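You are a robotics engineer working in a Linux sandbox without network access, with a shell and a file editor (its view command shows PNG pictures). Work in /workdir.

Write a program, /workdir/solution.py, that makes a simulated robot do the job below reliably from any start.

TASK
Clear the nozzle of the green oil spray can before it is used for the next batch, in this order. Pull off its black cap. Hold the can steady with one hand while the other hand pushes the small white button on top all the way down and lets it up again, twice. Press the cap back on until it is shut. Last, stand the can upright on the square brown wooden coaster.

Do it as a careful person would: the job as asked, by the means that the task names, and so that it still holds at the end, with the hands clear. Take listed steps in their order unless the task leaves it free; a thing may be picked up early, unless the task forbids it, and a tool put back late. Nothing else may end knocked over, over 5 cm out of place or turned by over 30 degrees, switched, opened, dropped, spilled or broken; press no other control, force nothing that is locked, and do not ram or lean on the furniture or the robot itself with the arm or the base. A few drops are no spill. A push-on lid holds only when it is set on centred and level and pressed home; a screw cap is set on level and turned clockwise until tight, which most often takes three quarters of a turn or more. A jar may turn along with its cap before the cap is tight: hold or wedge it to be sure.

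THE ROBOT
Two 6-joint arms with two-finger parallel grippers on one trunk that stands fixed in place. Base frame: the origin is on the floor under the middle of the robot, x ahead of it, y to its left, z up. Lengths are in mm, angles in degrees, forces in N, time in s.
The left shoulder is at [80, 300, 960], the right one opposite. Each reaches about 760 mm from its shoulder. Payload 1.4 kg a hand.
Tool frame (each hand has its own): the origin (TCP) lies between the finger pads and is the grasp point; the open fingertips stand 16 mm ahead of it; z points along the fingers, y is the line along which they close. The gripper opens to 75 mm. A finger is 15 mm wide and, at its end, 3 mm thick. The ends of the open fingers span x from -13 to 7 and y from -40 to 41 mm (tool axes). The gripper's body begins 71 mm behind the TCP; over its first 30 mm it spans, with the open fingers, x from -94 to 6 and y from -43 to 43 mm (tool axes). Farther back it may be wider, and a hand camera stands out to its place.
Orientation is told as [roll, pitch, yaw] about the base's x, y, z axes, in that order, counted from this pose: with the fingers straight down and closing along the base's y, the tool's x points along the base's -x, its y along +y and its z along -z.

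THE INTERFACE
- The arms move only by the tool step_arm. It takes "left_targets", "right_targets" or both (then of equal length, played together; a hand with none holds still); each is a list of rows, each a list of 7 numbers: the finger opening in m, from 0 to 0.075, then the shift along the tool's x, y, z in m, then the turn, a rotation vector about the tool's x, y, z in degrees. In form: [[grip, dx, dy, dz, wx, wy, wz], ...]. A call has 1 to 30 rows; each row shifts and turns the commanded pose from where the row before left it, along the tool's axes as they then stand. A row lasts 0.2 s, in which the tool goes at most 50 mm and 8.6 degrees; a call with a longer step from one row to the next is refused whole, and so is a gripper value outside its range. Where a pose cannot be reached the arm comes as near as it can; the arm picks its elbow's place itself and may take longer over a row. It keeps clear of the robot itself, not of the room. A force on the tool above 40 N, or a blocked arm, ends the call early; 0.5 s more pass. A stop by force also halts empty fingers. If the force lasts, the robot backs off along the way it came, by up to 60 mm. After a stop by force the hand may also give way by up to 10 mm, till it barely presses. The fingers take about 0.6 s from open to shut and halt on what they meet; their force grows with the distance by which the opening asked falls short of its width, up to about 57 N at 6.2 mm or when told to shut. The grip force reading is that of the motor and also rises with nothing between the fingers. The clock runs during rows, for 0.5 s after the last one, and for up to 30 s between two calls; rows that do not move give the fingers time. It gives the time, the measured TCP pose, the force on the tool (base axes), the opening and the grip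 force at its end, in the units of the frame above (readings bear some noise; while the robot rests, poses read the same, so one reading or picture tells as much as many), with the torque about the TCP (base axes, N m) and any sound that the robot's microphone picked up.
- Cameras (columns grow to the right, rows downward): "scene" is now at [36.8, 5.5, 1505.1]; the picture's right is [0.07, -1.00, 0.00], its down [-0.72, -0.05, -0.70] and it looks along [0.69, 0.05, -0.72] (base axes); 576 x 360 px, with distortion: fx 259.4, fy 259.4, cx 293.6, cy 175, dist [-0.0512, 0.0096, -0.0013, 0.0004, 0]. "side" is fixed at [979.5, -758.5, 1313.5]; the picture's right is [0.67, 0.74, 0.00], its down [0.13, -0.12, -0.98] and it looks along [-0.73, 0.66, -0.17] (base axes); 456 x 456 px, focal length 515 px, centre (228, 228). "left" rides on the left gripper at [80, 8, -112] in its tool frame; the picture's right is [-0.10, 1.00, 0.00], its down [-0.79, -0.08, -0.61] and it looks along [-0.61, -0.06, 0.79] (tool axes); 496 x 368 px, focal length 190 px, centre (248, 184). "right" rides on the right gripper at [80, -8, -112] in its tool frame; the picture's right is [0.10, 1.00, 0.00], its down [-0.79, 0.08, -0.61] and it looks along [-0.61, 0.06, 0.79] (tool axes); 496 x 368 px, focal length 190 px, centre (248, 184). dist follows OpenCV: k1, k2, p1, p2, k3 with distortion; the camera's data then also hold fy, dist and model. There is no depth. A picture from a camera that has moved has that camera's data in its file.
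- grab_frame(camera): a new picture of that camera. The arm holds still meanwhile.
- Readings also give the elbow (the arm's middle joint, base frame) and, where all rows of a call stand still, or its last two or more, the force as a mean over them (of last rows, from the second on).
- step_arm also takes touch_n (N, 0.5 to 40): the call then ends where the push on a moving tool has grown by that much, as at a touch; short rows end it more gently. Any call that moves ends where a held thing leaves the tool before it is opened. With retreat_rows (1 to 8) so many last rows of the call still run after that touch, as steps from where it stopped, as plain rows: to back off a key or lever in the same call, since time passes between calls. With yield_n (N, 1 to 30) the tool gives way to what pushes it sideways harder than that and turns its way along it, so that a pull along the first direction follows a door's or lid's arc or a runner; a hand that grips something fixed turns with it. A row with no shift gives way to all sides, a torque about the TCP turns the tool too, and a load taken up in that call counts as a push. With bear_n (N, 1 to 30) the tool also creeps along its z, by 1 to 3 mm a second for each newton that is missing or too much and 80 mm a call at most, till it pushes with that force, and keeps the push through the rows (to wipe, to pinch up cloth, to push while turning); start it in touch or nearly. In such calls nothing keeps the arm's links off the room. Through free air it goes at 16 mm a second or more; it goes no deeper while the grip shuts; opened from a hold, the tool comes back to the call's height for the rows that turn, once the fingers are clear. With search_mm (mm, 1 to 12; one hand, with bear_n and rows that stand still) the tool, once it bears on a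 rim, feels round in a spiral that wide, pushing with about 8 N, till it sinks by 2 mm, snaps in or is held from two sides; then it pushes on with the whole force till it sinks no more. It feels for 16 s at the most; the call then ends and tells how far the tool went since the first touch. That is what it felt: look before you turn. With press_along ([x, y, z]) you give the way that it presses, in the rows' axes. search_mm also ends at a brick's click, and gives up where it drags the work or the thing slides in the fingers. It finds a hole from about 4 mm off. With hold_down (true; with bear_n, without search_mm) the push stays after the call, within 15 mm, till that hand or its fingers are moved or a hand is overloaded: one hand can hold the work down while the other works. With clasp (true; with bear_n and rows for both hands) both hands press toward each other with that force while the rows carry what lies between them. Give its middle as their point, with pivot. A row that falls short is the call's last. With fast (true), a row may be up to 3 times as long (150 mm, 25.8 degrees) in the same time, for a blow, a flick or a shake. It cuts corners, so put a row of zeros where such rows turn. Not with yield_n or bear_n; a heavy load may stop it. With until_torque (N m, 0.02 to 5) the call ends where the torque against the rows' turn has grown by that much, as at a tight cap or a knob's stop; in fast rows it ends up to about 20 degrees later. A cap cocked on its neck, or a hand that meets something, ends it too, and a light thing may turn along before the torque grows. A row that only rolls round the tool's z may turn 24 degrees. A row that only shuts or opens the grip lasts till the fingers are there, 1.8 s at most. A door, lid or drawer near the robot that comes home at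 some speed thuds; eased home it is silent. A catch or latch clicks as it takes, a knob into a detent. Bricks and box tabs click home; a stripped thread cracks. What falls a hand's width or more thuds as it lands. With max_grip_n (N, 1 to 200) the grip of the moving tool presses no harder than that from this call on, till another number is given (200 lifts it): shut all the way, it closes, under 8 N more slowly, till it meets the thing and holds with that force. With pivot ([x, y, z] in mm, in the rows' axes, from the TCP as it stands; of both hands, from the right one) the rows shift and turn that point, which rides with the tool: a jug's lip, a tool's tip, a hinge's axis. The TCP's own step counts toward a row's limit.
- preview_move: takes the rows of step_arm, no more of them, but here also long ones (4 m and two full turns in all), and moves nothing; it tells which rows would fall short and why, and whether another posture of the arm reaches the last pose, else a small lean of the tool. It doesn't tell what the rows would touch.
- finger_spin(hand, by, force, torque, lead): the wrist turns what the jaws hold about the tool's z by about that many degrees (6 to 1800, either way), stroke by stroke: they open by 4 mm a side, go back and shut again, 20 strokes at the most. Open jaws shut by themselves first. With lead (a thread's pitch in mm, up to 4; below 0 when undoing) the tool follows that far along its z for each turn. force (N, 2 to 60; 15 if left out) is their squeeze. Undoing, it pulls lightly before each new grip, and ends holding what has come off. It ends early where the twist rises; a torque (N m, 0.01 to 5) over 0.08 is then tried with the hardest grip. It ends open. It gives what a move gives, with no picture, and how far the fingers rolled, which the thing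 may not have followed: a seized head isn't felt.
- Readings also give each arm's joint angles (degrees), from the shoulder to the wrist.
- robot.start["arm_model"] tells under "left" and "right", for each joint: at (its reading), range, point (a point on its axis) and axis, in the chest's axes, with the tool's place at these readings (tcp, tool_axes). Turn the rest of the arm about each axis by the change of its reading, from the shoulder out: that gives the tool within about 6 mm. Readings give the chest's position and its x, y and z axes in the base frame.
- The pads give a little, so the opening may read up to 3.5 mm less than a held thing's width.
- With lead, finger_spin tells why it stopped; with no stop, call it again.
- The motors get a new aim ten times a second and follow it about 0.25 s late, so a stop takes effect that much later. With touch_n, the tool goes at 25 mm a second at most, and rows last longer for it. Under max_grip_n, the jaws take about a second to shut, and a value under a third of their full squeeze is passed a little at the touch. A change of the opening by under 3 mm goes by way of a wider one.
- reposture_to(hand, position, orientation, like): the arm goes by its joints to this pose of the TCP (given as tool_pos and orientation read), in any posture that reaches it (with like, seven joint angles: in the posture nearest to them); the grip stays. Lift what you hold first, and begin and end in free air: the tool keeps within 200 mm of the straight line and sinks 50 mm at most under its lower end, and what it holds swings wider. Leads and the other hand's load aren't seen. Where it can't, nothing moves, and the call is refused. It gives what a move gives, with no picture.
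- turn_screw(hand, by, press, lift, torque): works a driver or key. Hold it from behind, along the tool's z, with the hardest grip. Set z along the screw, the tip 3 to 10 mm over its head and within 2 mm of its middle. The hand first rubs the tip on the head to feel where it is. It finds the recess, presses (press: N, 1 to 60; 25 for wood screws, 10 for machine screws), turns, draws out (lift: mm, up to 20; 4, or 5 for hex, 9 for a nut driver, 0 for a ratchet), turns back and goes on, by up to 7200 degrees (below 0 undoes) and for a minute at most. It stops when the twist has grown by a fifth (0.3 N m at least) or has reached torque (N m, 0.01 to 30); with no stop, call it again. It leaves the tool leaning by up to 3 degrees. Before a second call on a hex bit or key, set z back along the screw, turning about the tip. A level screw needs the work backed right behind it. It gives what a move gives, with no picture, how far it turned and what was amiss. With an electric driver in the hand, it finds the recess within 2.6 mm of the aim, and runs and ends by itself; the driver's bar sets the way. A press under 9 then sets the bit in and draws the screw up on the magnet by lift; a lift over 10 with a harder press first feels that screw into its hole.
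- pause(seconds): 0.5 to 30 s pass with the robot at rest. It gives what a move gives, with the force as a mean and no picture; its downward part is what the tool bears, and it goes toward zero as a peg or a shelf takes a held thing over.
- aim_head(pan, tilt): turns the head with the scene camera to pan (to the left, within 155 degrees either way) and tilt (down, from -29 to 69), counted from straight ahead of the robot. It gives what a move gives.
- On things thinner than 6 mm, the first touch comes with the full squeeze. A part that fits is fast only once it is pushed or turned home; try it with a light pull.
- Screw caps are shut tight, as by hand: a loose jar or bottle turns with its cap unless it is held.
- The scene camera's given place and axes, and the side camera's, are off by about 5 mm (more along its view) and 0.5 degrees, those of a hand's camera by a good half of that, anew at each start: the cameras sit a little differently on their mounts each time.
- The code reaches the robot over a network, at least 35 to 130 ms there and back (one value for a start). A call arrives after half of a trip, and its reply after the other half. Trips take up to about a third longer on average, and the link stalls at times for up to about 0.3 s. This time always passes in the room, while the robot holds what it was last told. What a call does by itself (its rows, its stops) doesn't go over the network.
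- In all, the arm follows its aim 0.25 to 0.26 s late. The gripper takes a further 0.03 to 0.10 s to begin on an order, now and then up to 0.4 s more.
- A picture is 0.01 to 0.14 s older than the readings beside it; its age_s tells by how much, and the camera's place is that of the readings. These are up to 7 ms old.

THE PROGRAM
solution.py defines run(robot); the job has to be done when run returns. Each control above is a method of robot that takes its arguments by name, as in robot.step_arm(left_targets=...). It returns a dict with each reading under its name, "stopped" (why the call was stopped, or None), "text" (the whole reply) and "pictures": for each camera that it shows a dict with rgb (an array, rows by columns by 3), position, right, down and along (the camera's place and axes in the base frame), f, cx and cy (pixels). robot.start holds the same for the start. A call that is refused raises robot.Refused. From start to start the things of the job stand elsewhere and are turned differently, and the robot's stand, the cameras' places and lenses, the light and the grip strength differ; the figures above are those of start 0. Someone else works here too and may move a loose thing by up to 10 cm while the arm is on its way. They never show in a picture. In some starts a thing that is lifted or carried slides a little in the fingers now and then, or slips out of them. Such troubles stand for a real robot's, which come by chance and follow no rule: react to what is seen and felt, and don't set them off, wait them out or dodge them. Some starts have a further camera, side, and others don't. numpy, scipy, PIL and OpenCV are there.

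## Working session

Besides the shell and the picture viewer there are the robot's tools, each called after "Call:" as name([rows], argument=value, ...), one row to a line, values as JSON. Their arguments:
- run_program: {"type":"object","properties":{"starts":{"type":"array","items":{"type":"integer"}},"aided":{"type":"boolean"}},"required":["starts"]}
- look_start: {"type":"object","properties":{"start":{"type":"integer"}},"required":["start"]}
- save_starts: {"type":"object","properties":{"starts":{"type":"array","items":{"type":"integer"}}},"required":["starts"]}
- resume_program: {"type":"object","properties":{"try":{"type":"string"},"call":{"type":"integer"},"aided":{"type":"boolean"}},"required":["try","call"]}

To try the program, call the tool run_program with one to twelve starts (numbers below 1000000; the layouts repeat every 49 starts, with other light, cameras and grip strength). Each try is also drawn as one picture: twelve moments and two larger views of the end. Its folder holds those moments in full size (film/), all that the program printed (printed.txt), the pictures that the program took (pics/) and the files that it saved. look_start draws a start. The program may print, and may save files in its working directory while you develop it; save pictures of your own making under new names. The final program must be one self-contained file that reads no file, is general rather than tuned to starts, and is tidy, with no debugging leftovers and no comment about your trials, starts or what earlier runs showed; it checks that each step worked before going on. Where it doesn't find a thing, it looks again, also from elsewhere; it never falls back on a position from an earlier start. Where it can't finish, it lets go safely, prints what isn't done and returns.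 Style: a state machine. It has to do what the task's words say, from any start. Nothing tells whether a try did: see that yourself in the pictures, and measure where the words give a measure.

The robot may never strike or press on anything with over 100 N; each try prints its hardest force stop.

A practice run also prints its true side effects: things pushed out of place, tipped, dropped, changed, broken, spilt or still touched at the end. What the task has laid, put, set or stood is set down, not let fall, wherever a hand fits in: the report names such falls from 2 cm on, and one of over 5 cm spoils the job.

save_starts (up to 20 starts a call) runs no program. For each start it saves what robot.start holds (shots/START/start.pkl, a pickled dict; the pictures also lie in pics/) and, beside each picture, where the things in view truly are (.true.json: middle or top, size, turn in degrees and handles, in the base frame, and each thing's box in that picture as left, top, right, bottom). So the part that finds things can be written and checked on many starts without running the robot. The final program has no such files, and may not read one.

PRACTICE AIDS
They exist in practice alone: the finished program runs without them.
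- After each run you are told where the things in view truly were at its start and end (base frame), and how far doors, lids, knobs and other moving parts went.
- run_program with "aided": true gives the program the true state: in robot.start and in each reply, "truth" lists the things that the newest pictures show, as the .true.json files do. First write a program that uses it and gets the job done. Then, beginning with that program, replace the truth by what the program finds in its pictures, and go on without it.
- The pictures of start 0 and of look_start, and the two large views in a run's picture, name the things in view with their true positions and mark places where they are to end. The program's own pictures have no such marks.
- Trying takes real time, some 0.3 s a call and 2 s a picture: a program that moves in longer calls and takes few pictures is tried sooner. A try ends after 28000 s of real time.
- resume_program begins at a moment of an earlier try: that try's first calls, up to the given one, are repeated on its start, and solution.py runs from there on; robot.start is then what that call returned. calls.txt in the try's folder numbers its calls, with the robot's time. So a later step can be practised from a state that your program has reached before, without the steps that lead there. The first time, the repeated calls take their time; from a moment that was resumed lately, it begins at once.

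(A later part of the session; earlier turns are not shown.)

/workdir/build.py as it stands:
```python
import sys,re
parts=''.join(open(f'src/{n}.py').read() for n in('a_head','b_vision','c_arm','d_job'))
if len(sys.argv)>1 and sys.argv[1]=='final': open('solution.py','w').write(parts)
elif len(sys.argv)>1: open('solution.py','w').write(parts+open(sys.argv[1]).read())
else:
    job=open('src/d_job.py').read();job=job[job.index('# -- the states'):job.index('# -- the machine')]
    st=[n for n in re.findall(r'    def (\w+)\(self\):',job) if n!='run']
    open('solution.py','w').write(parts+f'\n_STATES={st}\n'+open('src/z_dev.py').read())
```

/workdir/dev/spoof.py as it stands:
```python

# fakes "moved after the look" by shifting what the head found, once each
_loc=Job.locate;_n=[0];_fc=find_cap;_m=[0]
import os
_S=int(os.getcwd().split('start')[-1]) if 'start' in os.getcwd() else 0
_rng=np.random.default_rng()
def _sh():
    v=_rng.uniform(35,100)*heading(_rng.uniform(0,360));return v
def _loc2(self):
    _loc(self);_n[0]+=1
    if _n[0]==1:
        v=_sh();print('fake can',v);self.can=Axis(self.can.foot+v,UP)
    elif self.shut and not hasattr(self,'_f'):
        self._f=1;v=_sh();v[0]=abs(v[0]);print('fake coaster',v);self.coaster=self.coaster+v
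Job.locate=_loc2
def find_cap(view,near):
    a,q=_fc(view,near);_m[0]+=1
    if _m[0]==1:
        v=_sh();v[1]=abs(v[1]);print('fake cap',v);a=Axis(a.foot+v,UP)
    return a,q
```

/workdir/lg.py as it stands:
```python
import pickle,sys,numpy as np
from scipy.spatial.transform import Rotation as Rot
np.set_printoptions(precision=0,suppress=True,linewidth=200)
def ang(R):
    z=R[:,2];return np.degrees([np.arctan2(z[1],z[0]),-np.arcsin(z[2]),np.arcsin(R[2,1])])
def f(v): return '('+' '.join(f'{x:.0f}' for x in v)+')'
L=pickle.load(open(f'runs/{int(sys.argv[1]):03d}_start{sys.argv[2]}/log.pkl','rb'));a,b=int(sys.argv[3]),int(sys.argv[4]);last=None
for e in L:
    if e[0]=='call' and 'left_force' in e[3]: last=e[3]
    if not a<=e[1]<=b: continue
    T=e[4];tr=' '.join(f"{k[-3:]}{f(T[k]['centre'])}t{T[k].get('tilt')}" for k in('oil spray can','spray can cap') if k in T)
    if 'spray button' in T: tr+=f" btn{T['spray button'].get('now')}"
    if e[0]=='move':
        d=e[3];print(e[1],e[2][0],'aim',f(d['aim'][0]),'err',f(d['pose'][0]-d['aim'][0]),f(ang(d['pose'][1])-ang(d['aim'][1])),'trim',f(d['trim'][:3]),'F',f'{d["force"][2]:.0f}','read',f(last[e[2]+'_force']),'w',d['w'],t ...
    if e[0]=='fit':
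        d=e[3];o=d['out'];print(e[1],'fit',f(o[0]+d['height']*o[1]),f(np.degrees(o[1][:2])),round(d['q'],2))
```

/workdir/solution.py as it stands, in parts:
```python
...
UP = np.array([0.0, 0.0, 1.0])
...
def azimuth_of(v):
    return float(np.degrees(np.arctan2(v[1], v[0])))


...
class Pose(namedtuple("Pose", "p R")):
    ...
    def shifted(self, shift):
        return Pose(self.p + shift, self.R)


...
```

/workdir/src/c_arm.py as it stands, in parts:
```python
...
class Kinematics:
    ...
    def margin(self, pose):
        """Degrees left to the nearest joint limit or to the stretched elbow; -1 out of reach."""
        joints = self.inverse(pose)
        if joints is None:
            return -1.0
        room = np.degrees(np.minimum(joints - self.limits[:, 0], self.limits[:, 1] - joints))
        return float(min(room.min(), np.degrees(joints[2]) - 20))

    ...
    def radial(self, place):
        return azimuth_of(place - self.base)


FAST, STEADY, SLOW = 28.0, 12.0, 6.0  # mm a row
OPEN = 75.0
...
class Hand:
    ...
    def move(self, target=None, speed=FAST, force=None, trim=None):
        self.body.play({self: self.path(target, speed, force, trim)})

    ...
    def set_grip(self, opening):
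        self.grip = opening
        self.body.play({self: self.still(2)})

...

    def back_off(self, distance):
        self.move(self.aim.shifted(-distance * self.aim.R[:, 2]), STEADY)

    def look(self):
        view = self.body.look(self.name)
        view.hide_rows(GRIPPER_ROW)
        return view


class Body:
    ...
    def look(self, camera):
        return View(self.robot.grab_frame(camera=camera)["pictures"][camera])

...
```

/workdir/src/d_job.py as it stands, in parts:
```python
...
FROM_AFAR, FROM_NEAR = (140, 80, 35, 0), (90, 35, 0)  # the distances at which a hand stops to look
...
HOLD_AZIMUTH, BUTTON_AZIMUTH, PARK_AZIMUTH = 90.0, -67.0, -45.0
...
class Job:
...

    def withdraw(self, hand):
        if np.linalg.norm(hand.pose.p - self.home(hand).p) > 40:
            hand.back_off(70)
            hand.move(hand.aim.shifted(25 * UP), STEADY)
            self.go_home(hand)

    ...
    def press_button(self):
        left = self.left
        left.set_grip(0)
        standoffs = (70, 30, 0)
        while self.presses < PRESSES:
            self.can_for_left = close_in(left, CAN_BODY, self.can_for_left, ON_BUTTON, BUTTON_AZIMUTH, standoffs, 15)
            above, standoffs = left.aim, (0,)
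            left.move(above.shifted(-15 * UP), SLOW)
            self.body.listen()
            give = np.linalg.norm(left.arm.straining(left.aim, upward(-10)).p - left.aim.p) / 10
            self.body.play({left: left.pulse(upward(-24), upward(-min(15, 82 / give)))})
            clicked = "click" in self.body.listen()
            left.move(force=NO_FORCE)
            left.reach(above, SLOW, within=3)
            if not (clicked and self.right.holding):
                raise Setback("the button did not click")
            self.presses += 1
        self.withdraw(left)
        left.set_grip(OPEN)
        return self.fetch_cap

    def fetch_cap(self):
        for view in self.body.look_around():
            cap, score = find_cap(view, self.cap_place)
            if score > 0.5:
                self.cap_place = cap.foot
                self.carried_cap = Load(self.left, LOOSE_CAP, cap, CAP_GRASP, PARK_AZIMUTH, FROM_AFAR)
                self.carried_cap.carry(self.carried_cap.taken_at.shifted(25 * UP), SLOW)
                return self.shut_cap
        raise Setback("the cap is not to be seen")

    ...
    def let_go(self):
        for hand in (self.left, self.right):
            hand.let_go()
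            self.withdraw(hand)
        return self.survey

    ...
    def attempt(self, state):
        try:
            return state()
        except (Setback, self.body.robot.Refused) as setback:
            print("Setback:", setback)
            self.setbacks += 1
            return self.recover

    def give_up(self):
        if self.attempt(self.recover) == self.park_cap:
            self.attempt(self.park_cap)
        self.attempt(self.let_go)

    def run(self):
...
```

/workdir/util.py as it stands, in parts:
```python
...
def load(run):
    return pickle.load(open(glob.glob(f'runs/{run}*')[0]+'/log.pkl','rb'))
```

Call:
run_program(starts=[129,131,132,133,134,135], aided=true)

```text
start 129: the program ran to its end; ended at 400 s after 347 calls; force stops 0; side effects: none; picture: runs/029_start129/film.png
truly, at the start (base frame, mm): oil spray can middle [570.0, 26.0, 1016.0], turned -20.0 degrees; wooden coaster middle [459.0, -311.0, 944.0], turned 115.0 degrees
truly, at the end (base frame, mm): oil spray can middle [460.0, -311.0, 1025.0], turned -12.0 degrees; wooden coaster middle [459.0, -311.0, 944.0], turned 115.0 degrees; spray can cap middle [460.0, -311.0, 1113.0], turned -12.0 degrees
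truly, parts that move: kitchen scale tare button slides from 0 (shut) to 2 (open) mm: -0 at the start, -0 to -0 on the way, -0 at the end; spray button slides from 0 (shut) to 3 (open) mm: -0 at the start, -0 to 2.7 on the way, -0 at the end; top drawer slides from 0 (shut) to 615 (open) mm: 0 at the start, 0 to 0 on the way, 0 at the end; kettle switch turns from 0 (shut) to 14 (open) degrees: 0 at the start, 0 to 0 on the way, 0 at the end
fake can [-88.6  -6.2   0. ]
#5 bring_can Setback: the right hand does not see what it is after
fake cap [42.1 16.9  0. ]
fake coaster [ 65.4 -20.3   0. ]
#238 stand_can Setback: the coaster is no longer where it was
Done.

start 131: the program ran to its end; ended at 335 s after 278 calls; force stops 0; side effects: none; picture: runs/029_start131/film.png
truly, at the start (base frame, mm): oil spray can middle [570.0, 131.0, 1016.0], turned -77.0 degrees; wooden coaster middle [621.0, -31.0, 944.0], turned -53.0 degrees; spray can cap middle [570.0, 131.0, 1104.0], turned -77.0 degrees; left baking cupboard door middle [468.0, 232.0, 525.0], turned to 0.0 degrees (shut 0.0, open 108.0); right baking cupboard door middle [468.0, -196.0, 525.0], turned to 0.0 degrees (shut 0.0, open 108.0); sponge middle [700.0, -475.0, 926.0]
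truly, at the end (base frame, mm): oil spray can middle [617.0, -27.0, 1025.0], turned -63.0 degrees; wooden coaster middle [621.0, -31.0, 944.0], turned -53.0 degrees; spray can cap middle [617.0, -27.0, 1113.0], turned -64.0 degrees; sponge middle [700.0, -475.0, 926.0]; measuring jug middle [765.0, -290.0, 1012.0], turned -70.0 degrees
truly, parts that move: left baking cupboard door turns from 0 (shut) to 108 (open) degrees: 0 at the start, 0 to 0 on the way, 0 at the end; right baking cupboard door turns from 0 (shut) to 108 (open) degrees: 0 at the start, 0 to 0 on the way, 0 at the end; kitchen scale tare button slides from 0 (shut) to 2 (open) mm: -0 at the start, -0 to -0 on the way, -0 at the end; spray button slides from 0 (shut) to 3 (open) mm: -0 at the start, -0 to 3 on the way, -0 at the end; kettle switch turns from 0 (shut) to 14 (open) degrees: 0 at the start, 0 to 0 on the way, 0 at the end; electric kettle lid turns from 0 (shut) to 82 (open) degrees: -0 at the start, -0 to -0 on the way, -0 at the end
fake can [-50.3 -50.    0. ]
fake cap [-40.8   3.3   0. ]
fake coaster [55.2 30.5  0. ]
#219 stand_can Setback: the coaster is no longer where it was
Done.

start 132: the program ran to its end; ended at 357 s after 278 calls; force stops 0; side effects: none; picture: runs/029_start132/film.png
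truly, at the start (base frame, mm): oil spray can middle [491.0, 101.0, 1016.0], turned 40.0 degrees; wooden coaster middle [503.0, -242.0, 944.0], turned 101.0 degrees; spray can cap middle [491.0, 101.0, 1104.0], turned 40.0 degrees; right baking cupboard door middle [468.0, -396.0, 525.0], turned to 0.0 degrees (shut 0.0, open 108.0)
truly, at the end (base frame, mm): oil spray can middle [507.0, -253.0, 1025.0], turned 54.0 degrees; wooden coaster middle [503.0, -242.0, 944.0], turned 101.0 degrees; spray can cap middle [507.0, -253.0, 1113.0], turned 57.0 degrees
truly, parts that move: right baking cupboard door turns from 0 (shut) to 108 (open) degrees: 0 at the start, 0 to 0 on the way, 0 at the end; spray button slides from 0 (shut) to 3 (open) mm: -0 at the start, -0 to 3 on the way, -0 at the end
fake can [ 67.1 -43.2   0. ]
#8 bring_can Setback: the right hand does not see what it is after
fake cap [-47.9  25.8   0. ]
fake coaster [ 74.7 -61.5   0. ]
#213 stand_can Setback: the coaster is no longer where it was
Done.

start 133: the program ran to its end; ended at 342 s after 287 calls; force stops 0; side effects: none; picture: runs/029_start133/film.png
truly, at the start (base frame, mm): oil spray can middle [584.0, 125.0, 1016.0], turned 115.0 degrees; wooden coaster middle [519.0, -67.0, 944.0], turned 50.0 degrees; spray can cap middle [584.0, 125.0, 1104.0], turned 115.0 degrees; sponge middle [650.0, -525.0, 926.0]
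truly, at the end (base frame, mm): oil spray can middle [518.0, -68.0, 1025.0], turned 125.0 degrees; wooden coaster middle [519.0, -67.0, 944.0], turned 50.0 degrees; spray can cap middle [518.0, -68.0, 1113.0], turned 122.0 degrees; measuring jug middle [715.0, -340.0, 1012.0], turned -70.0 degrees; sponge middle [650.0, -525.0, 926.0]
truly, parts that move: kitchen scale tare button slides from 0 (shut) to 2 (open) mm: -0 at the start, -0 to -0 on the way, -0 at the end; spray button slides from 0 (shut) to 3 (open) mm: -0 at the start, -0 to 2 on the way, -0 at the end; electric kettle lid turns from 0 (shut) to 82 (open) degrees: -0 at the start, -0 to -0 on the way, -0 at the end
fake can [-45.5  23.4   0. ]
fake cap [83.3 35.5  0. ]
fake coaster [ 39.8 -62.9   0. ]
#227 stand_can Setback: the coaster is no longer where it was
Done.

start 134: the program ran to its end; ended at 187 s after 149 calls; force stops 0; side effects: oil spray is still touched; picture: runs/029_start134/film.png
truly, at the start (base frame, mm): oil spray can middle [466.0, -35.0, 1016.0], turned 9.0 degrees; wooden coaster middle [429.0, -278.0, 944.0], turned 130.0 degrees; spray can cap middle [466.0, -35.0, 1104.0], turned 9.0 degrees
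truly, at the end (base frame, mm): oil spray can middle [413.0, 98.0, 1016.0], turned 30.0 degrees; spray button middle [413.0, 98.0, 1101.0], slid to -0.0 (shut 0.0, open 3.0); wooden coaster middle [429.0, -278.0, 944.0], turned 130.0 degrees; spray can cap middle [414.0, 248.0, 971.0], turned 61.0 degrees; side plate middle [750.0, -75.0, 950.0], turned -90.0 degrees; cooling rack middle [770.0, 250.0, 949.0], turned -90.0 degrees; top drawer middle [680.0, 448.0, 803.0], slid to 0.0 (shut 0.0, open 615.0); lid middle [748.0, 651.0, 1118.0], turned -70.0 degrees; soda bottle middle [748.0, 651.0, 1031.0], turned -70.0 degrees
truly, parts that move: spray button slides from 0 (shut) to 3 (open) mm: -0 at the start, -0 to 3 on the way, -0 at the end; top drawer slides from 0 (shut) to 615 (open) mm: 0 at the start, 0 to 0 on the way, 0 at the end
fake can [ 32.7 -64.8   0. ]
#6 bring_can Setback: the right hand does not see what it is after
fake cap [63.6 66.7  0. ]
#131 fetch_cap Setback: the left hand does not see what it is after
#134 let_go Setback: a pose was out of reach
#137 let_go Setback: a pose was out of reach
#140 let_go Setback: a pose was out of reach
#143 let_go Setback: a pose was out of reach
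#146 let_go Setback: a pose was out of reach
#149 let_go Setback: a pose was out of reach
Not done: shutting the cap, standing the can on the coaster

start 135: the program ran to its end; ended at 341 s after 273 calls; force stops 0; side effects: none; picture: runs/029_start135/film.png
truly, at the start (base frame, mm): oil spray can middle [544.0, 194.0, 1016.0], turned -20.0 degrees; wooden coaster middle [577.0, -154.0, 944.0], turned 83.0 degrees; spray can cap middle [544.0, 194.0, 1104.0], turned -20.0 degrees
truly, at the end (base frame, mm): oil spray can middle [547.0, -149.0, 1025.0], turned -8.0 degrees; spray button middle [547.0, -149.0, 1110.0], slid to -0.0 (shut 0.0, open 3.0); wooden coaster middle [542.0, -147.0, 944.0], turned 103.0 degrees; spray can cap middle [547.0, -149.0, 1113.0], turned -7.0 degrees; measuring jug middle [715.0, -440.0, 1012.0], turned -70.0 degrees
truly, parts that move: spray button slides from 0 (shut) to 3 (open) mm: -0 at the start, -0 to 3 on the way, -0 at the end; top drawer slides from 0 (shut) to 615 (open) mm: 0 at the start, 0 to 0 on the way, 0 at the end; kitchen scale tare button slides from 0 (shut) to 2 (open) mm: -0 at the start, -0 to -0 on the way, -0 at the end; electric kettle lid turns from 0 (shut) to 82 (open) degrees: -0 at the start, -0 to -0 on the way, -0 at the end
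fake can [-57.  -31.5   0. ]
fake cap [23.3 53.   0. ]
fake coaster [76.4  6.3  0. ]
#207 stand_can Setback: the coaster is no longer where it was
Done.
```

```bash
cd /workdir && grep "out of reach" runs/029_start134/dev.txt | head -2 | cut -c1-260; python lg.py 29 134 129 135 | cut -c1-110; python - <<'E'
import pickle
L=pickle.load(open('runs/029_start135/log.pkl','rb'));p=None
for e in L:
    if e[0]=='move' and 'wooden coaster' in e[4]:
        c=e[4]['wooden coaster']['centre']
        if c!=p: print(e[1],e[3]['state'],c,e[4]['oil spray can']['centre'],e[3]['pose'][0].round());p=c
E
```

```text
  #134 None ['left hand out of reach, approached as far as the arm can: row 3 (row 3: joint 4 at its end (1 is at the shoulder); short by 8.0 mm and 0.0 degrees)']
  SETBACK a pose was out of reach
130 l aim (394 411 1084) err (-1 -3 -0) (0 -0 -0) trim (0 0 0) F 0 read (-1 -4 -2) w 74.9 can(414 99 1016)t0 c
131 fit (497 299 1034) (3 1) 0.22
131 fit (449 296 999) (3 -1) 0.2
132 l aim (394 408 1084) err (0 -0 0) (0 0 0) trim (0 0 0) F 0 read (1 3 3) w 74.9 can(414 99 1016)t0 cap(414 
133 r aim (422 89 1033) err (-0 -0 0) (-0 0 -0) trim (0 -0 10) F 0 read (1 1 0) w 55.1 can(414 98 1016)t0 cap(
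134 l aim (376 423 1096) err (0 0 0) (0 0 0) trim (0 0 0) F 0 read (-2 -5 -4) w 74.9 can(414 98 1016)t0 cap(41
135 l aim (376 423 1096) err (0 0 0) (0 0 0) trim (0 0 0) F 0 read (-2 -4 -3) w 74.9 can(414 98 1016)t0 cap(41
1 get_ready [577.0, -154.0, 944.0] [544.0, 194.0, 1016.0] [ 334. -330. 1111.]
203 stand_can [542.0, -147.0, 944.0] [481.0, 98.0, 1031.0] [ 482.   97. 1055.]
```

```bash
cd /workdir && python - <<'E'
def rep(a,b,c=None):
    global s
    if c is None:
        assert a in s,a;s=s.replace(a,b,1)
    else:
        i=s.index(a);j=s.index(b,i);s=s[:i]+c+s[j:]
p='/workdir/src/c_arm.py';s=open(p).read()
rep('    def back_off(','    def look(self):','''    def step_toward(self, shift):
        """Shifts the tool by as much of this as its joints allow."""
        for share in (1.0, 0.75, 0.5, 0.25):
            if self.arm.margin(self.aim.shifted(share * shift)) > 3:
                return self.move(self.aim.shifted(share * shift), STEADY)

    def back_off(self, distance):
        self.step_toward(-distance * self.aim.R[:, 2])

''')
open(p,'w').write(s)
p='/workdir/src/d_job.py';s=open(p).read()
rep('''    def withdraw(self, hand):
''','''    def withdraw(self, hand):
        hand.let_go()
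''')
rep('hand.move(hand.aim.shifted(25 * UP), STEADY)','hand.step_toward(25 * UP)')
rep('''        self.withdraw(left)
        left.set_grip(OPEN)
''','''        self.withdraw(left)
''')
rep('''        for hand in (self.left, self.right):
            hand.let_go()
            self.withdraw(hand)
''','''        self.withdraw(self.left)
        self.withdraw(self.right)
''')
rep('''        self.attempt(self.let_go)
''','''        self.attempt(lambda: self.withdraw(self.left))
        self.attempt(lambda: self.withdraw(self.right))
''')
rep('''                self.cap_place = cap.foot
''','''                self.cap_place, radial = cap.foot, self.left.arm.radial(cap.foot)
                azimuth = np.clip(azimuth_of(self.can.foot - cap.foot), radial - 35, radial + 35)
''')
rep('CAP_GRASP, PARK_AZIMUTH, FROM_AFAR)','CAP_GRASP, azimuth, FROM_AFAR)')
open(p,'w').write(s)
E
python build.py && cat dev/spoof.py >> solution.py && sed -i 's/v=_sh();v\[1\]=abs(v\[1\]);/v=_sh();v=v*90\/np.linalg.norm(v);v[1]=abs(v[1]);/' solution.py
```

```text
(no output)
```

Call:
run_program(starts=[134,138,139,140,141,142], aided=true)

```text
start 134: the program ran to its end; ended at 400 s after 312 calls; force stops 0; side effects: none; picture: runs/030_start134/film.png
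truly, at the start (base frame, mm): oil spray can middle [466.0, -35.0, 1016.0], turned 9.0 degrees; wooden coaster middle [429.0, -278.0, 944.0], turned 130.0 degrees; spray can cap middle [466.0, -35.0, 1104.0], turned 9.0 degrees
truly, at the end (base frame, mm): oil spray can middle [430.0, -276.0, 1025.0], turned 28.0 degrees; wooden coaster middle [430.0, -278.0, 944.0], turned 130.0 degrees; spray can cap middle [430.0, -276.0, 1113.0], turned 16.0 degrees
truly, parts that move: spray button slides from 0 (shut) to 3 (open) mm: -0 at the start, -0 to 3 on the way, -0 at the end; top drawer slides from 0 (shut) to 615 (open) mm: 0 at the start, 0 to 0 on the way, 0 at the end
fake can [-70.6  46.8   0. ]
#7 bring_can Setback: the right hand does not see what it is after
fake cap [-69.7  57.    0. ]
fake coaster [  6.2 -92.    0. ]
#215 stand_can Setback: the coaster is no longer where it was
Done.

start 138: the program ran to its end; ended at 424 s after 321 calls; force stops 0; side effects: none; picture: runs/030_start138/film.png
truly, at the start (base frame, mm): oil spray can middle [577.0, -93.0, 1016.0], turned 97.0 degrees; wooden coaster middle [544.0, -254.0, 944.0], turned -39.0 degrees
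truly, at the end (base frame, mm): oil spray can middle [549.0, -252.0, 1025.0], turned 137.0 degrees; wooden coaster middle [545.0, -254.0, 944.0], turned -39.0 degrees; spray can cap middle [549.0, -252.0, 1113.0], turned 139.0 degrees; measuring jug middle [715.0, -540.0, 1012.0], turned -70.0 degrees
truly, parts that move: kitchen scale tare button slides from 0 (shut) to 2 (open) mm: -0 at the start, -0 to -0 on the way, -0 at the end; spray button slides from 0 (shut) to 3 (open) mm: -0 at the start, -0 to 3 on the way, -0 at the end; top drawer slides from 0 (shut) to 615 (open) mm: 0 at the start, 0 to 0 on the way, 0 at the end; kettle switch turns from 0 (shut) to 14 (open) degrees: 0 at the start, 0 to 0 on the way, 0 at the end; electric kettle lid turns from 0 (shut) to 82 (open) degrees: -0 at the start, -0 to -0 on the way, -0 at the end
fake can [-95.4  -6.9   0. ]
#47 hold_can Setback: the right hand does not see what it is after
fake cap [ 6.1 89.8  0. ]
#161 fetch_cap Setback: the left hand does not see what it is after
fake coaster [94.1 23.8  0. ]
#264 stand_can Setback: the coaster is no longer where it was
Done.

start 139: the program ran to its end; ended at 375 s after 308 calls; force stops 0; side effects: none; picture: runs/030_start139/film.png
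truly, at the start (base frame, mm): oil spray can middle [493.0, 50.0, 1016.0], turned -12.0 degrees; wooden coaster middle [535.0, -188.0, 944.0], turned -148.0 degrees; spray can cap middle [493.0, 50.0, 1104.0], turned -12.0 degrees; right baking cupboard door middle [468.0, -396.0, 525.0], turned to 0.0 degrees (shut 0.0, open 108.0)
truly, at the end (base frame, mm): oil spray can middle [534.0, -185.0, 1025.0], turned 13.0 degrees; wooden coaster middle [535.0, -188.0, 944.0], turned -148.0 degrees; spray can cap middle [534.0, -185.0, 1113.0], turned 0.0 degrees
truly, parts that move: right baking cupboard door turns from 0 (shut) to 108 (open) degrees: 0 at the start, 0 to 0 on the way, 0 at the end; spray button slides from 0 (shut) to 3 (open) mm: -0 at the start, -0 to 2.5 on the way, -0 at the end; top drawer slides from 0 (shut) to 615 (open) mm: 0 at the start, 0 to 0 on the way, 0 at the end; kitchen scale tare button slides from 0 (shut) to 2 (open) mm: -0 at the start, -0 to -0 on the way, -0 at the end
fake can [-49.7  -1.    0. ]
#42 hold_can Setback: the right hand does not see what it is after
fake cap [-46.9  76.8   0. ]
fake coaster [26.2 43.6  0. ]
#250 stand_can Setback: the coaster is no longer where it was
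Done.

start 140: the program ran to its end; ended at 419 s after 360 calls; force stops 0; side effects: none; picture: runs/030_start140/film.png
truly, at the start (base frame, mm): oil spray can middle [526.0, 163.0, 1016.0], turned -9.0 degrees; wooden coaster middle [520.0, -124.0, 944.0], turned -120.0 degrees; spray can cap middle [526.0, 163.0, 1104.0], turned -9.0 degrees; sponge middle [650.0, -525.0, 926.0]
truly, at the end (base frame, mm): oil spray can middle [526.0, -133.0, 1025.0], turned 18.0 degrees; wooden coaster middle [521.0, -123.0, 944.0], turned -120.0 degrees; spray can cap middle [526.0, -133.0, 1113.0], turned 4.0 degrees; measuring jug middle [715.0, -340.0, 1012.0], turned -70.0 degrees; sponge middle [650.0, -525.0, 926.0]
truly, parts that move: kitchen scale tare button slides from 0 (shut) to 2 (open) mm: -0 at the start, -0 to -0 on the way, -0 at the end; spray button slides from 0 (shut) to 3 (open) mm: -0 at the start, -0 to 1.6 on the way, -0 at the end; electric kettle lid turns from 0 (shut) to 82 (open) degrees: -0 at the start, -0 to -0 on the way, -0 at the end
fake can [-40.   36.9   0. ]
fake cap [29.3 85.1  0. ]
#144 fetch_cap Setback: the left hand does not see what it is after
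fake coaster [ 81.7 -14.1   0. ]
#291 stand_can Setback: the coaster is no longer where it was
Done.

start 141: the program ran to its end; ended at 462 s after 381 calls; force stops 0; side effects: none; picture: runs/030_start141/film.png
truly, at the start (base frame, mm): oil spray can middle [554.0, 192.0, 1016.0], turned -23.0 degrees; wooden coaster middle [567.0, -167.0, 944.0], turned -28.0 degrees; spray can cap middle [554.0, 192.0, 1104.0], turned -23.0 degrees
truly, at the end (base frame, mm): oil spray can middle [559.0, -161.0, 1025.0], turned 3.0 degrees; wooden coaster middle [568.0, -167.0, 944.0], turned -28.0 degrees; spray can cap middle [559.0, -161.0, 1113.0], turned 3.0 degrees; measuring jug middle [715.0, -440.0, 1012.0], turned -70.0 degrees
truly, parts that move: kitchen scale tare button slides from 0 (shut) to 2 (open) mm: -0 at the start, -0 to -0 on the way, -0 at the end; spray button slides from 0 (shut) to 3 (open) mm: -0 at the start, -0 to 3 on the way, -0 at the end
fake can [-53.3 -51.2   0. ]
#70 pull_cap Setback: the left hand does not see what it is after
fake cap [22.  87.3  0. ]
#194 fetch_cap Setback: the left hand does not see what it is after
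fake coaster [24.7 36.7  0. ]
#308 stand_can Setback: the coaster is no longer where it was
Done.

start 142: the program ran to its end; ended at 369 s after 297 calls; force stops 0; side effects: none; picture: runs/030_start142/film.png
truly, at the start (base frame, mm): oil spray can middle [599.0, 103.0, 1016.0], turned 66.0 degrees; wooden coaster middle [427.0, -152.0, 944.0], turned -59.0 degrees; spray can cap middle [599.0, 103.0, 1104.0], turned 66.0 degrees
truly, at the end (base frame, mm): oil spray can middle [425.0, -146.0, 1025.0], turned 89.0 degrees; wooden coaster middle [427.0, -152.0, 944.0], turned -59.0 degrees; spray can cap middle [425.0, -146.0, 1113.0], turned 93.0 degrees; measuring jug middle [715.0, -440.0, 1012.0], turned -70.0 degrees
truly, parts that move: kitchen scale tare button slides from 0 (shut) to 2 (open) mm: -0 at the start, -0 to -0 on the way, -0 at the end; spray button slides from 0 (shut) to 3 (open) mm: -0 at the start, -0 to 2.9 on the way, -0 at the end
fake can [  9.7 -94.5   0. ]
#6 bring_can Setback: the right hand does not see what it is after
fake cap [-89.8   5.5   0. ]
#124 fetch_cap Setback: the left hand does not see what it is after
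fake coaster [ 88.8 -16.1   0. ]
#233 stand_can Setback: the coaster is no longer where it was
#276 stand_can slid [ 8.5 -1.8 -1.5] 3
Done.
```

```bash
cd /workdir && cat build.py && wc -l src/*.py && cat src/a_head.py src/b_vision.py
```

```text
import sys,re
parts=''.join(open(f'src/{n}.py').read() for n in('a_head','b_vision','c_arm','d_job'))
if len(sys.argv)>1 and sys.argv[1]=='final': open('solution.py','w').write(parts)
elif len(sys.argv)>1: open('solution.py','w').write(parts+open(sys.argv[1]).read())
else:
    job=open('src/d_job.py').read();job=job[job.index('# -- the states'):job.index('# -- the machine')]
    st=[n for n in re.findall(r'    def (\w+)\(self\):',job) if n!='run']
    open('solution.py','w').write(parts+f'\n_STATES={st}\n'+open('src/z_dev.py').read())
   89 src/a_head.py
  331 src/b_vision.py
  222 src/c_arm.py
  419 src/d_job.py
   71 src/z_dev.py
 1132 total
"""Clear the nozzle of the oil spray can: cap off, two presses, cap on, can onto the coaster.

The right hand holds the can, the left hand works the cap and the button.
Lengths are in mm, angles in degrees, forces in N.
"""
from collections import namedtuple

import cv2
import numpy as np
from scipy.optimize import least_squares
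from scipy.spatial.transform import Rotation

UP = np.array([0.0, 0.0, 1.0])
COUNTER_Z = 940.0

# The things. Heights on the can count from its foot.
CAN_RADIUS = 28.0
LABEL_TOP = 130.0
BAND_WIDTH = 6.0
CAP_RADIUS = 28.5
CAP_SEAT = 133.0
CAP_HEIGHT = 62.0
BUTTON_TOP = 167.0
COASTER_SIDE = 94.0
COASTER_HEIGHT = 9.0


# ---------------------------------------------------------------- geometry

def unit(v):
    return v / np.linalg.norm(v, axis=-1, keepdims=True)


def dot(a, b):
    return np.sum(a * b, axis=-1, keepdims=True)


def heading(azimuth):
    return np.array([np.cos(np.radians(azimuth)), np.sin(np.radians(azimuth)), 0.0])


def azimuth_of(v):
    return float(np.degrees(np.arctan2(v[1], v[0])))


def angle_between(a, b):
    return float(np.degrees(np.arccos(np.clip(unit(a) @ unit(b), -1, 1))))


def turn(rotation_vector):
    return Rotation.from_rotvec(rotation_vector).as_matrix()


def turn_vector(matrix):
    return Rotation.from_matrix(matrix).as_rotvec()


def turn_onto(a, b):
    """The shortest turn that takes the unit vector a to b."""
    axis = np.cross(a, b)
    return turn(axis / max(np.linalg.norm(axis), 1e-12) * np.radians(angle_between(a, b)))


def side_axes(azimuth, pitch):
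    """Tool axes with the fingers along the azimuth, pitched down, closing on the level."""
    z = heading(azimuth) * np.cos(np.radians(pitch)) - UP * np.sin(np.radians(pitch))
    y = heading(azimuth + 90)
    return np.column_stack([np.cross(y, z), y, z])


class Pose(namedtuple("Pose", "p R")):
    """Place and axes of a tool."""

    def shifted(self, shift):
        return Pose(self.p + shift, self.R)


class Axis(namedtuple("Axis", "foot up")):
    """A round thing: the middle of its foot and the way it points."""

    def at(self, height):
        return self.foot + height * self.up

    def seen_from(self, pose):
        return Axis(pose.R.T @ (self.foot - pose.p), pose.R.T @ self.up)

    def carried_by(self, pose):
        return Axis(pose.p + pose.R @ self.foot, pose.R @ self.up)


# ---------------------------------------------------------------- vision

# Kinds of edge: the label's side, its top, the foot of its pale top band, the cap's outline.
LABEL, RIM, BAND, DARK = range(4)
Outline = namedtuple("Outline", "points normals kinds parts")


class View:
    """A picture with its camera, evened out for brightness and colour cast."""

    def __init__(self, picture):
        self.origin = np.array(picture["position"], float)
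        self.axes = np.array([picture["right"], picture["down"], picture["along"]], float)
        self.focal = np.array([picture["f"], picture.get("fy", picture["f"])])
        self.centre = np.array([picture["cx"], picture["cy"]]) - 0.5
        self.dist = picture.get("dist", (0.0,) * 5)
        rgb = cv2.GaussianBlur(picture["rgb"].astype(np.float32), (0, 0), 0.6)
        bright = np.percentile(rgb.mean(2), 70)
        red, green, blue = np.moveaxis(np.log(rgb * (120 / bright) + 10), 2, 0)
        light, over_red, over_blue = (red + green + blue) / 3, green - red, green - blue
        grey = self.grey_pixels(light, over_blue - over_red, over_blue + over_red)
        over_red, over_blue = over_red - np.median(over_red[grey]), over_blue - np.median(over_blue[grey])
        greenness = np.clip((over_red - 0.03) / 0.08, 0, 1) * np.clip((over_blue - 0.1) / 0.12, 0, 1)
        self.maps = np.dstack([light, over_red, over_blue, greenness]).astype(np.float32)

    @staticmethod
    def grey_pixels(light, warmth, green):
        """Walls and crockery: bright, less green than the can, and colder than the wood without being blue."""
        chosen = light >= np.median(light)
        chosen &= green <= np.percentile(green[chosen], 60)
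        cold, warm = np.percentile(warmth[chosen], (10, 45))
        return chosen & (warmth >= cold) & (warmth <= warm)

    def hide_rows(self, first):
        self.maps[first:] = np.nan

    def project(self, points):
        local = (points - self.origin) @ self.axes.T
        depth = np.maximum(local[..., 2], 1.0)
        x, y = local[..., 0] / depth, local[..., 1] / depth
        k1, k2, p1, p2, k3 = self.dist
        r = np.minimum(x * x + y * y, 4.0)
        gain = 1 + r * (k1 + r * (k2 + r * k3))
        bent = (x * gain + 2 * p1 * x * y + p2 * (r + 2 * x * x),
                y * gain + 2 * p2 * x * y + p1 * (r + 2 * y * y))
        return np.stack(bent, -1) * self.focal + self.centre

    def sample(self, points):
        """Light, green over red, green over blue and greenness at these points; NaN outside the picture."""
        pixels = self.project(points).astype(np.float32)
        count = pixels.size // 2
        flat = np.resize(pixels, (count // 256 + 1, 256, 2))
        values = cv2.remap(self.maps, flat, None, cv2.INTER_LINEAR,
                           borderMode=cv2.BORDER_CONSTANT, borderValue=(np.nan,) * 4)
        return np.moveaxis(values.reshape(-1, 4)[:count].reshape(pixels.shape[:-1] + (4,)), -1, 0)


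def outline(view, foot, up, pieces):
    """Points on the outline of round things (N feet and axes), with normals one pixel long.

    A piece is (shape, kind, radius, low, high). The shape "sides" gives both edges from low to high;
    "top" and "bottom" give the outermost arc of an end, "ring" the near arc.
    """
    foot, up = foot[:, None], up[:, None]
    to_camera = view.origin - foot
    camera_height = dot(to_camera, up)
    across = to_camera - camera_height * up
    distance = np.linalg.norm(across, axis=-1, keepdims=True)
    near = across / distance
    side = np.cross(up, near)
    points, normals, kinds, parts = [], [], [], []
    for shape, kind, radius, low, high in pieces:
        grazing = np.arccos(np.minimum(radius / distance, 1.0))
        if shape == "sides":
            heights = np.linspace(low, high, max(4, int((high - low) / 4)))[None, :, None]
            edges = [(sign * grazing, heights) for sign in (-1, 1)]
        else:
            spread = np.linspace(-0.85, 0.85, 14)[None, :, None]
            far = {"top": camera_height > high, "bottom": camera_height < high, "ring": False}[shape]
            edges = [(np.where(far, np.pi + spread * (np.pi - grazing), spread * grazing), high)]
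        for angle, height in edges:
            radial = np.cos(angle) * near + np.sin(angle) * side
            point = foot + height * up + radius * radial
            ray = point - view.origin
            if shape == "sides":
                normal = np.broadcast_to(radial, point.shape)
            else:
                normal = unit(np.cross(np.cross(up, radial), ray))
                normal = normal * np.sign(dot(normal, up)) * (-1 if shape == "bottom" else 1)
            points.append(point)
            normals.append(normal * (ray @ view.axes[2])[..., None] / view.focal[0])
            kinds += [kind] * point.shape[1]
            parts += [len(points) - 1] * point.shape[1]
    return Outline(np.concatenate(points, 1), np.concatenate(normals, 1), np.array(kinds), np.array(parts))


def edge_step(view, points, normals, kinds, reach):
    """How strongly the colour changes across outline points, in the way their kind calls for."""
    light, over_red, over_blue, _ = view.sample(points - reach * normals) - view.sample(points + reach * normals)
    any_step = np.sqrt((light / 0.25) ** 2 + (over_red / 0.15) ** 2 + (over_blue / 0.2) ** 2)
    choices = [any_step, over_blue / 0.25, over_red / 0.15, np.maximum(-light / 0.35, 0.3 * any_step)]
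    return np.nan_to_num(np.choose(kinds, choices))


def edge_score(view, line, reach):
    """For each outline point, how well the picture bears it out (about 1 at best)."""
    points, normals, kinds = line.points, line.normals, line.kinds
    ray = unit(points - view.origin)
    across = np.tanh(edge_step(view, points, normals, kinds, reach))
    along = np.tanh(np.abs(edge_step(view, points, np.cross(ray, normals), kinds, reach)))
    outside = np.nan_to_num(view.sample(points + (reach + 1.5) * normals))
    inside = np.nan_to_num(view.sample(points - (reach + 1.5) * normals))
    black = np.clip((4.7 - inside[0]) / 0.7, 0, 1) * (1 - inside[3]) * (inside[0] > 0)
    fitting = np.choose(kinds, [0.85 + 0.15 * inside[3], inside[3] * 0.5 + 0.5, inside[3], 0.6 + 0.4 * black])
    return (across - 0.6 * along) * fitting - 0.8 * outside[3] * (kinds != BAND)


CAN_BODY = [("sides", LABEL, CAN_RADIUS, 12, LABEL_TOP - 2), ("ring", RIM, CAN_RADIUS, 0, LABEL_TOP),
            ("ring", BAND, CAN_RADIUS, 0, LABEL_TOP - BAND_WIDTH)]
CAPPED_CAN = CAN_BODY + [("sides", DARK, CAP_RADIUS, CAP_SEAT + 4, CAP_SEAT + CAP_HEIGHT - 4),
                         ("top", DARK, CAP_RADIUS - 1, 0, CAP_SEAT + CAP_HEIGHT)]
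LOOSE_CAP = [("sides", DARK, CAP_RADIUS, 3, CAP_HEIGHT - 4), ("top", DARK, CAP_RADIUS - 1, 0, CAP_HEIGHT),
             ("bottom", DARK, CAP_RADIUS, 0, 0)]


class RoundFit:
    """Fits a round thing's outline in one view, about a guess.

    The five unknowns are the shift of its axis point at the given height, and its lean.
    """

    def __init__(self, view, pieces, guess, height, spread):
        self.view, self.pieces, self.height = view, pieces, height
        self.spread = np.array([spread[0], spread[0], spread[1]] + [np.radians(spread[2])] * 2)
        self.guess, self.frame = guess, turn_onto(UP, guess.up)

    def axes(self, values):
        real = np.atleast_2d(values) * self.spread
        up = unit(np.column_stack([real[:, 3:], np.ones(len(real))])) @ self.frame.T
        return self.guess.at(self.height) + real[:, :3] @ self.frame.T - self.height * up, up

    def line(self, values):
        return outline(self.view, *self.axes(values), self.pieces)

    def values_of(self, foot, up):
        lean = up @ self.frame
        shift = (foot + self.height * up - self.guess.at(self.height)) @ self.frame
        return np.column_stack([shift, lean[:, :2] / lean[:, 2:]]) / self.spread

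    def score(self, cloud, reach):
        return edge_score(self.view, self.line(cloud), reach).mean(1) - 0.003 * np.sum(cloud ** 2, -1)

    def side_planes(self, sign):
        """Normals of the planes through the camera and the best straight edges near one side of the guess."""
        sides = [piece for piece in self.pieces if piece[0] == "sides"]
        line = outline(self.view, self.guess.foot[None], self.guess.up[None], sides)
        chosen = line.parts % 2 == (sign > 0)
        points, normals = line.points[0, chosen], line.normals[0, chosen]
        pixel = np.linalg.norm(normals, axis=1, keepdims=True)
        step, normals = np.median(pixel) / 2, normals / pixel
        count = int(min(3 * self.spread[0], 40) / step)
        offsets = np.arange(-count, count + 1) * step
        beside = Outline(points + offsets[:, None, None] * normals, normals * pixel, line.kinds[chosen], None)
        table = edge_score(self.view, beside, 1.2)
        ends = np.arange(len(offsets))
        share = (points - points[0]) @ self.guess.up / ((points[-1] - points[0]) @ self.guess.up)
        sums = sum(table[np.rint(ends[:, None] * (1 - t) + ends * t).astype(int), k] for k, t in enumerate(share))
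        lean = (offsets[:, None] - offsets) / np.linalg.norm(points[-1] - points[0]) / self.spread[3]
        sums = (sums / len(share) - 0.008 * lean ** 2).astype(np.float32)
        low, high = np.nonzero(sums == cv2.dilate(sums, np.ones((5, 5))))
        best = np.argsort(-sums[low, high])[:14]
        inward = (sides[0][2] - sides[-1][2]) * normals[-1]
        planes = unit(np.cross(points[0] + offsets[low[best], None] * normals[0] - self.view.origin,
                               points[-1] + inward + offsets[high[best], None] * normals[-1] - self.view.origin))
        return planes * np.sign(planes @ normals[0])[:, None]

    def side_pairs(self):
        """The axes that pairs of straight edges call for, each at several heights."""
        first, second = self.side_planes(-1), self.side_planes(1)
        first, second = np.repeat(first, len(second), 0), np.tile(second, (len(first), 1))
        up = unit(np.cross(first, second) + 1e-9)
        up *= np.sign(up @ self.guess.up)[:, None]
        on_axis = self.view.origin - self.pieces[0][2] * (first + second) / np.maximum(1 + dot(first, second), 1e-3)
        foot = on_axis + (dot(self.guess.at(self.height) - on_axis, up) - self.height) * up
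        values = self.values_of(foot, up)
        values = values[np.argsort(np.sum(values ** 2, 1))[:100]]
        heights = np.outer(np.linspace(-2.5, 2.5, 31), [0, 0, 1, 0, 0])
        return (values[:, None] + heights).reshape(-1, 5)

    def narrow(self, cloud, reaches):
        """A shrinking random search for the outline that the picture bears out best."""
        random = np.random.default_rng(0)
        for reach in reaches:
            best = cloud[np.argsort(-self.score(cloud, reach))[:20]]
            steps = random.multivariate_normal(np.zeros(5), np.cov(best.T) + 1e-3 * np.eye(5), 400)
            cloud = np.vstack([best, best[random.integers(0, 20, 400)] + steps * random.uniform(0.1, 1.0, (400, 1))])
        return cloud[0]

    def search(self):
        scattered = np.random.default_rng(0).normal(size=(1500, 5))
        found = np.array([self.narrow(scattered, (5, 4, 3, 2, 1.5, 1.2, 1.2)),
                          self.narrow(self.side_pairs(), (1.5, 1.2, 1.2, 1.2))])
        return found[self.score(found, 1.2).argmax()]

    def refine(self, values):
        """Pulls the outline onto the steepest edge next to each of its points."""
        offsets = np.arange(-2.0, 2.01, 0.2)
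        for _ in range(2):
            line = self.line(values)
            points, normals = line.points[0], line.normals[0]
            beside = points + offsets[:, None, None] * normals
            peak = edge_step(self.view, beside, normals, line.kinds, 0.8).argmax(0)
            edge = points + offsets[peak, None] * normals
            weight = np.sqrt(np.clip(edge_score(self.view, line._replace(points=edge[None]), 1.2)[0], 0, 1))
            weight *= (peak > 0) & (peak < len(offsets) - 1)

            def misses(trial):
                off = dot(self.line(trial).points[0] - edge, normals)[:, 0] / dot(normals, normals)[:, 0]
                soft = np.sign(off) * np.sqrt(np.log1p((off / 0.5) ** 2))
                return np.concatenate([1.2 * weight * soft, trial])

            values = least_squares(misses, values, max_nfev=12).x
        return values

    def solve(self):
        """The axis found, and how well the picture bears out the part of its outline that is in view."""
        rough = self.search()
        values = self.refine(rough)
        if self.score(values, 1.2)[0] < 0.92 * self.score(rough, 1.2)[0]:
            values = rough
        line = self.line(values)
        each = edge_score(self.view, line, 1.5)[0]
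        foot, up = self.axes(values)
        in_view = np.isfinite(self.view.sample(line.points)[0, 0])
        return Axis(foot[0], up[0]), float(each.sum() / max(in_view.sum(), 30))


def counter_grid(x_range, y_range, step, height=COUNTER_Z):
    x, y = np.meshgrid(np.arange(*x_range, step), np.arange(*y_range, step), indexing="ij")
    return np.dstack([x, y, np.full(x.shape, height)])


def best_upright(view, pieces, feet, body):
    """Of the given places on the counter, where an upright round thing fits best, and how well.

    body(feet) tells how much the thing's inside looks the part there, from 0 to 1.
    """
    feet = feet[np.argsort(-body(feet))[:1500]]
    for step, reach in ((1.5, 2.0), (0.5, 1.2), (0.0, 1.2)):
        line = outline(view, feet, np.tile(UP, (len(feet), 1)), pieces)
        score = edge_score(view, line, reach).mean(1) * np.minimum(2 * body(feet), 1)
        best = feet[score.argmax()]
        feet = best + step * counter_grid((-5, 6), (-5, 6), 1, 0).reshape(-1, 3)
    return Axis(best, UP), float(score.max())


def front_face(view, feet, radius, heights):
    """The maps on the side of upright round things that faces the camera."""
    near = unit((view.origin - feet) * [1, 1, 0])
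    side = np.cross(UP, near)
    points = [feet + radius * (np.cos(a) * near + np.sin(a) * side) + h * UP for a in (-0.7, 0, 0.7) for h in heights]
    return np.nan_to_num(view.sample(np.stack(points, 1)))


def blackness(maps):
    return np.mean(np.clip((4.3 - maps[0]) / 0.6, 0, 1) * (maps[0] > 0) * (1 - maps[3]), 1)


def find_can(view, capped, stand=COUNTER_Z):
    """The can standing on the counter: a green body, under a black top if it is capped."""
    def body(feet):
        green = front_face(view, feet, CAN_RADIUS, (50, 70, 90, 105, 118))[3].mean(1)
        return green * blackness(front_face(view, feet, CAP_RADIUS, (145, 165, 185))) if capped else green

    pieces = (CAPPED_CAN if capped else CAN_BODY) + [("bottom", LABEL, CAN_RADIUS, 0, 0)]
    return best_upright(view, pieces, counter_grid((300, 900), (-560, 560), 4, stand).reshape(-1, 3), body)


def find_cap(view, near):
    """The cap standing on the counter, within 15 cm of a place."""
    def body(feet):
        return blackness(front_face(view, feet, CAP_RADIUS, (8, 22, 38, 54)))

    feet = counter_grid((near[0] - 150, near[0] + 150), (near[1] - 150, near[1] + 150), 3).reshape(-1, 3)
    return best_upright(view, LOOSE_CAP, feet, body)


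def square_score(view, middles, yaws, reach):
    """How well the dark rim of a dull brown square shows against the lighter wood of the counter."""
    angles = np.radians(yaws[:, None] + [0, 90, 180, 270])
    out = np.dstack([np.cos(angles), np.sin(angles), 0 * angles])[:, :, None]
    rim = middles[:, None, None] + out * COASTER_SIDE / 2 + np.cross(UP, out) * np.linspace(-38, 38, 9)[:, None]
    facing = dot(out, view.origin - rim) > 0
    top = rim + UP * COASTER_HEIGHT
    around = view.sample(np.where(facing, rim, top) + reach * out)
    line = view.sample(np.where(facing, (rim + top) / 2, top) - (reach - 3) * out)
    face = view.sample(top - (reach + 5) * out)
    step = np.tanh((around[0] - line[0]) / 0.6) * np.clip((around[0] - face[0]) / 0.15 + 0.3, 0, 1)
    valley = 0.6 + 0.4 * np.tanh((face[0] - line[0]) / 0.2)
    brown = np.clip((face[2] - face[1] - 0.05) / 0.1, 0, 1) * np.clip((around[2] - around[1] - 0.15) / 0.12, 0, 1)
    return np.nan_to_num(step * valley * brown * (1 - face[3])).mean((1, 2))


def find_coaster(view, can):
    """The middle of the square brown coaster, and how well it shows. The can may stand on it."""
    feet = counter_grid((300, 900), (-560, 400), 6).reshape(-1, 3)
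    face = view.sample(feet[:, None] + counter_grid((-24, 25), (-24, 25), 24, COASTER_HEIGHT).reshape(-1, 3))
    ring = view.sample(feet[:, None] + np.array([78 * heading(a) for a in range(0, 360, 30)]))
    darker = np.nan_to_num(np.median(ring[0], 1) - face[0].mean(1) - face[0].std(1))
    brown = np.clip(np.nan_to_num(face[2] - face[1] - 0.05) / 0.1, 0, 1).mean(1)
    feet = np.vstack([feet[np.argsort(-np.minimum(darker, 0.4) * brown)[:500]],
                      feet[np.linalg.norm((feet - can)[:, :2], axis=1) < 75]])
    middles, yaws = np.repeat(feet, 15, 0), np.tile(np.arange(0, 90, 6.0), len(feet))
    nudges = np.stack(np.meshgrid(*[np.arange(-2, 3)] * 3), -1).reshape(-1, 3)
    for step, reach, keep in ((2.0, 6, 20), (0.7, 4, 2), (0.0, 4, 1)):
        score = square_score(view, middles, yaws, reach)
        best = np.argsort(-score)[:keep]
        middles = (middles[best, None] + step * nudges * [1, 1, 0]).reshape(-1, 3)
        yaws = (yaws[best, None] + step * nudges[:, 2]).ravel()
    return middles[0], float(score.max())


def find_edge(view):
    """The x of the counter's front edge: where its wood colour begins."""
    maps = view.sample(counter_grid((250, 700), (-200, 260), 2))
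    woody = np.nan_to_num(np.clip(-maps[1], 0, 0.3) + 0.5 * np.clip(maps[2], 0, 0.6)) * (maps[0] > 3.6)
    profile = np.median(woody, 1)
    rise = [profile[k:k + 25].mean() - profile[k - 10:k].mean() for k in range(10, len(profile) - 25)]
    return 250 + 2.0 * (10 + int(np.argmax(rise))), float(max(rise))
```

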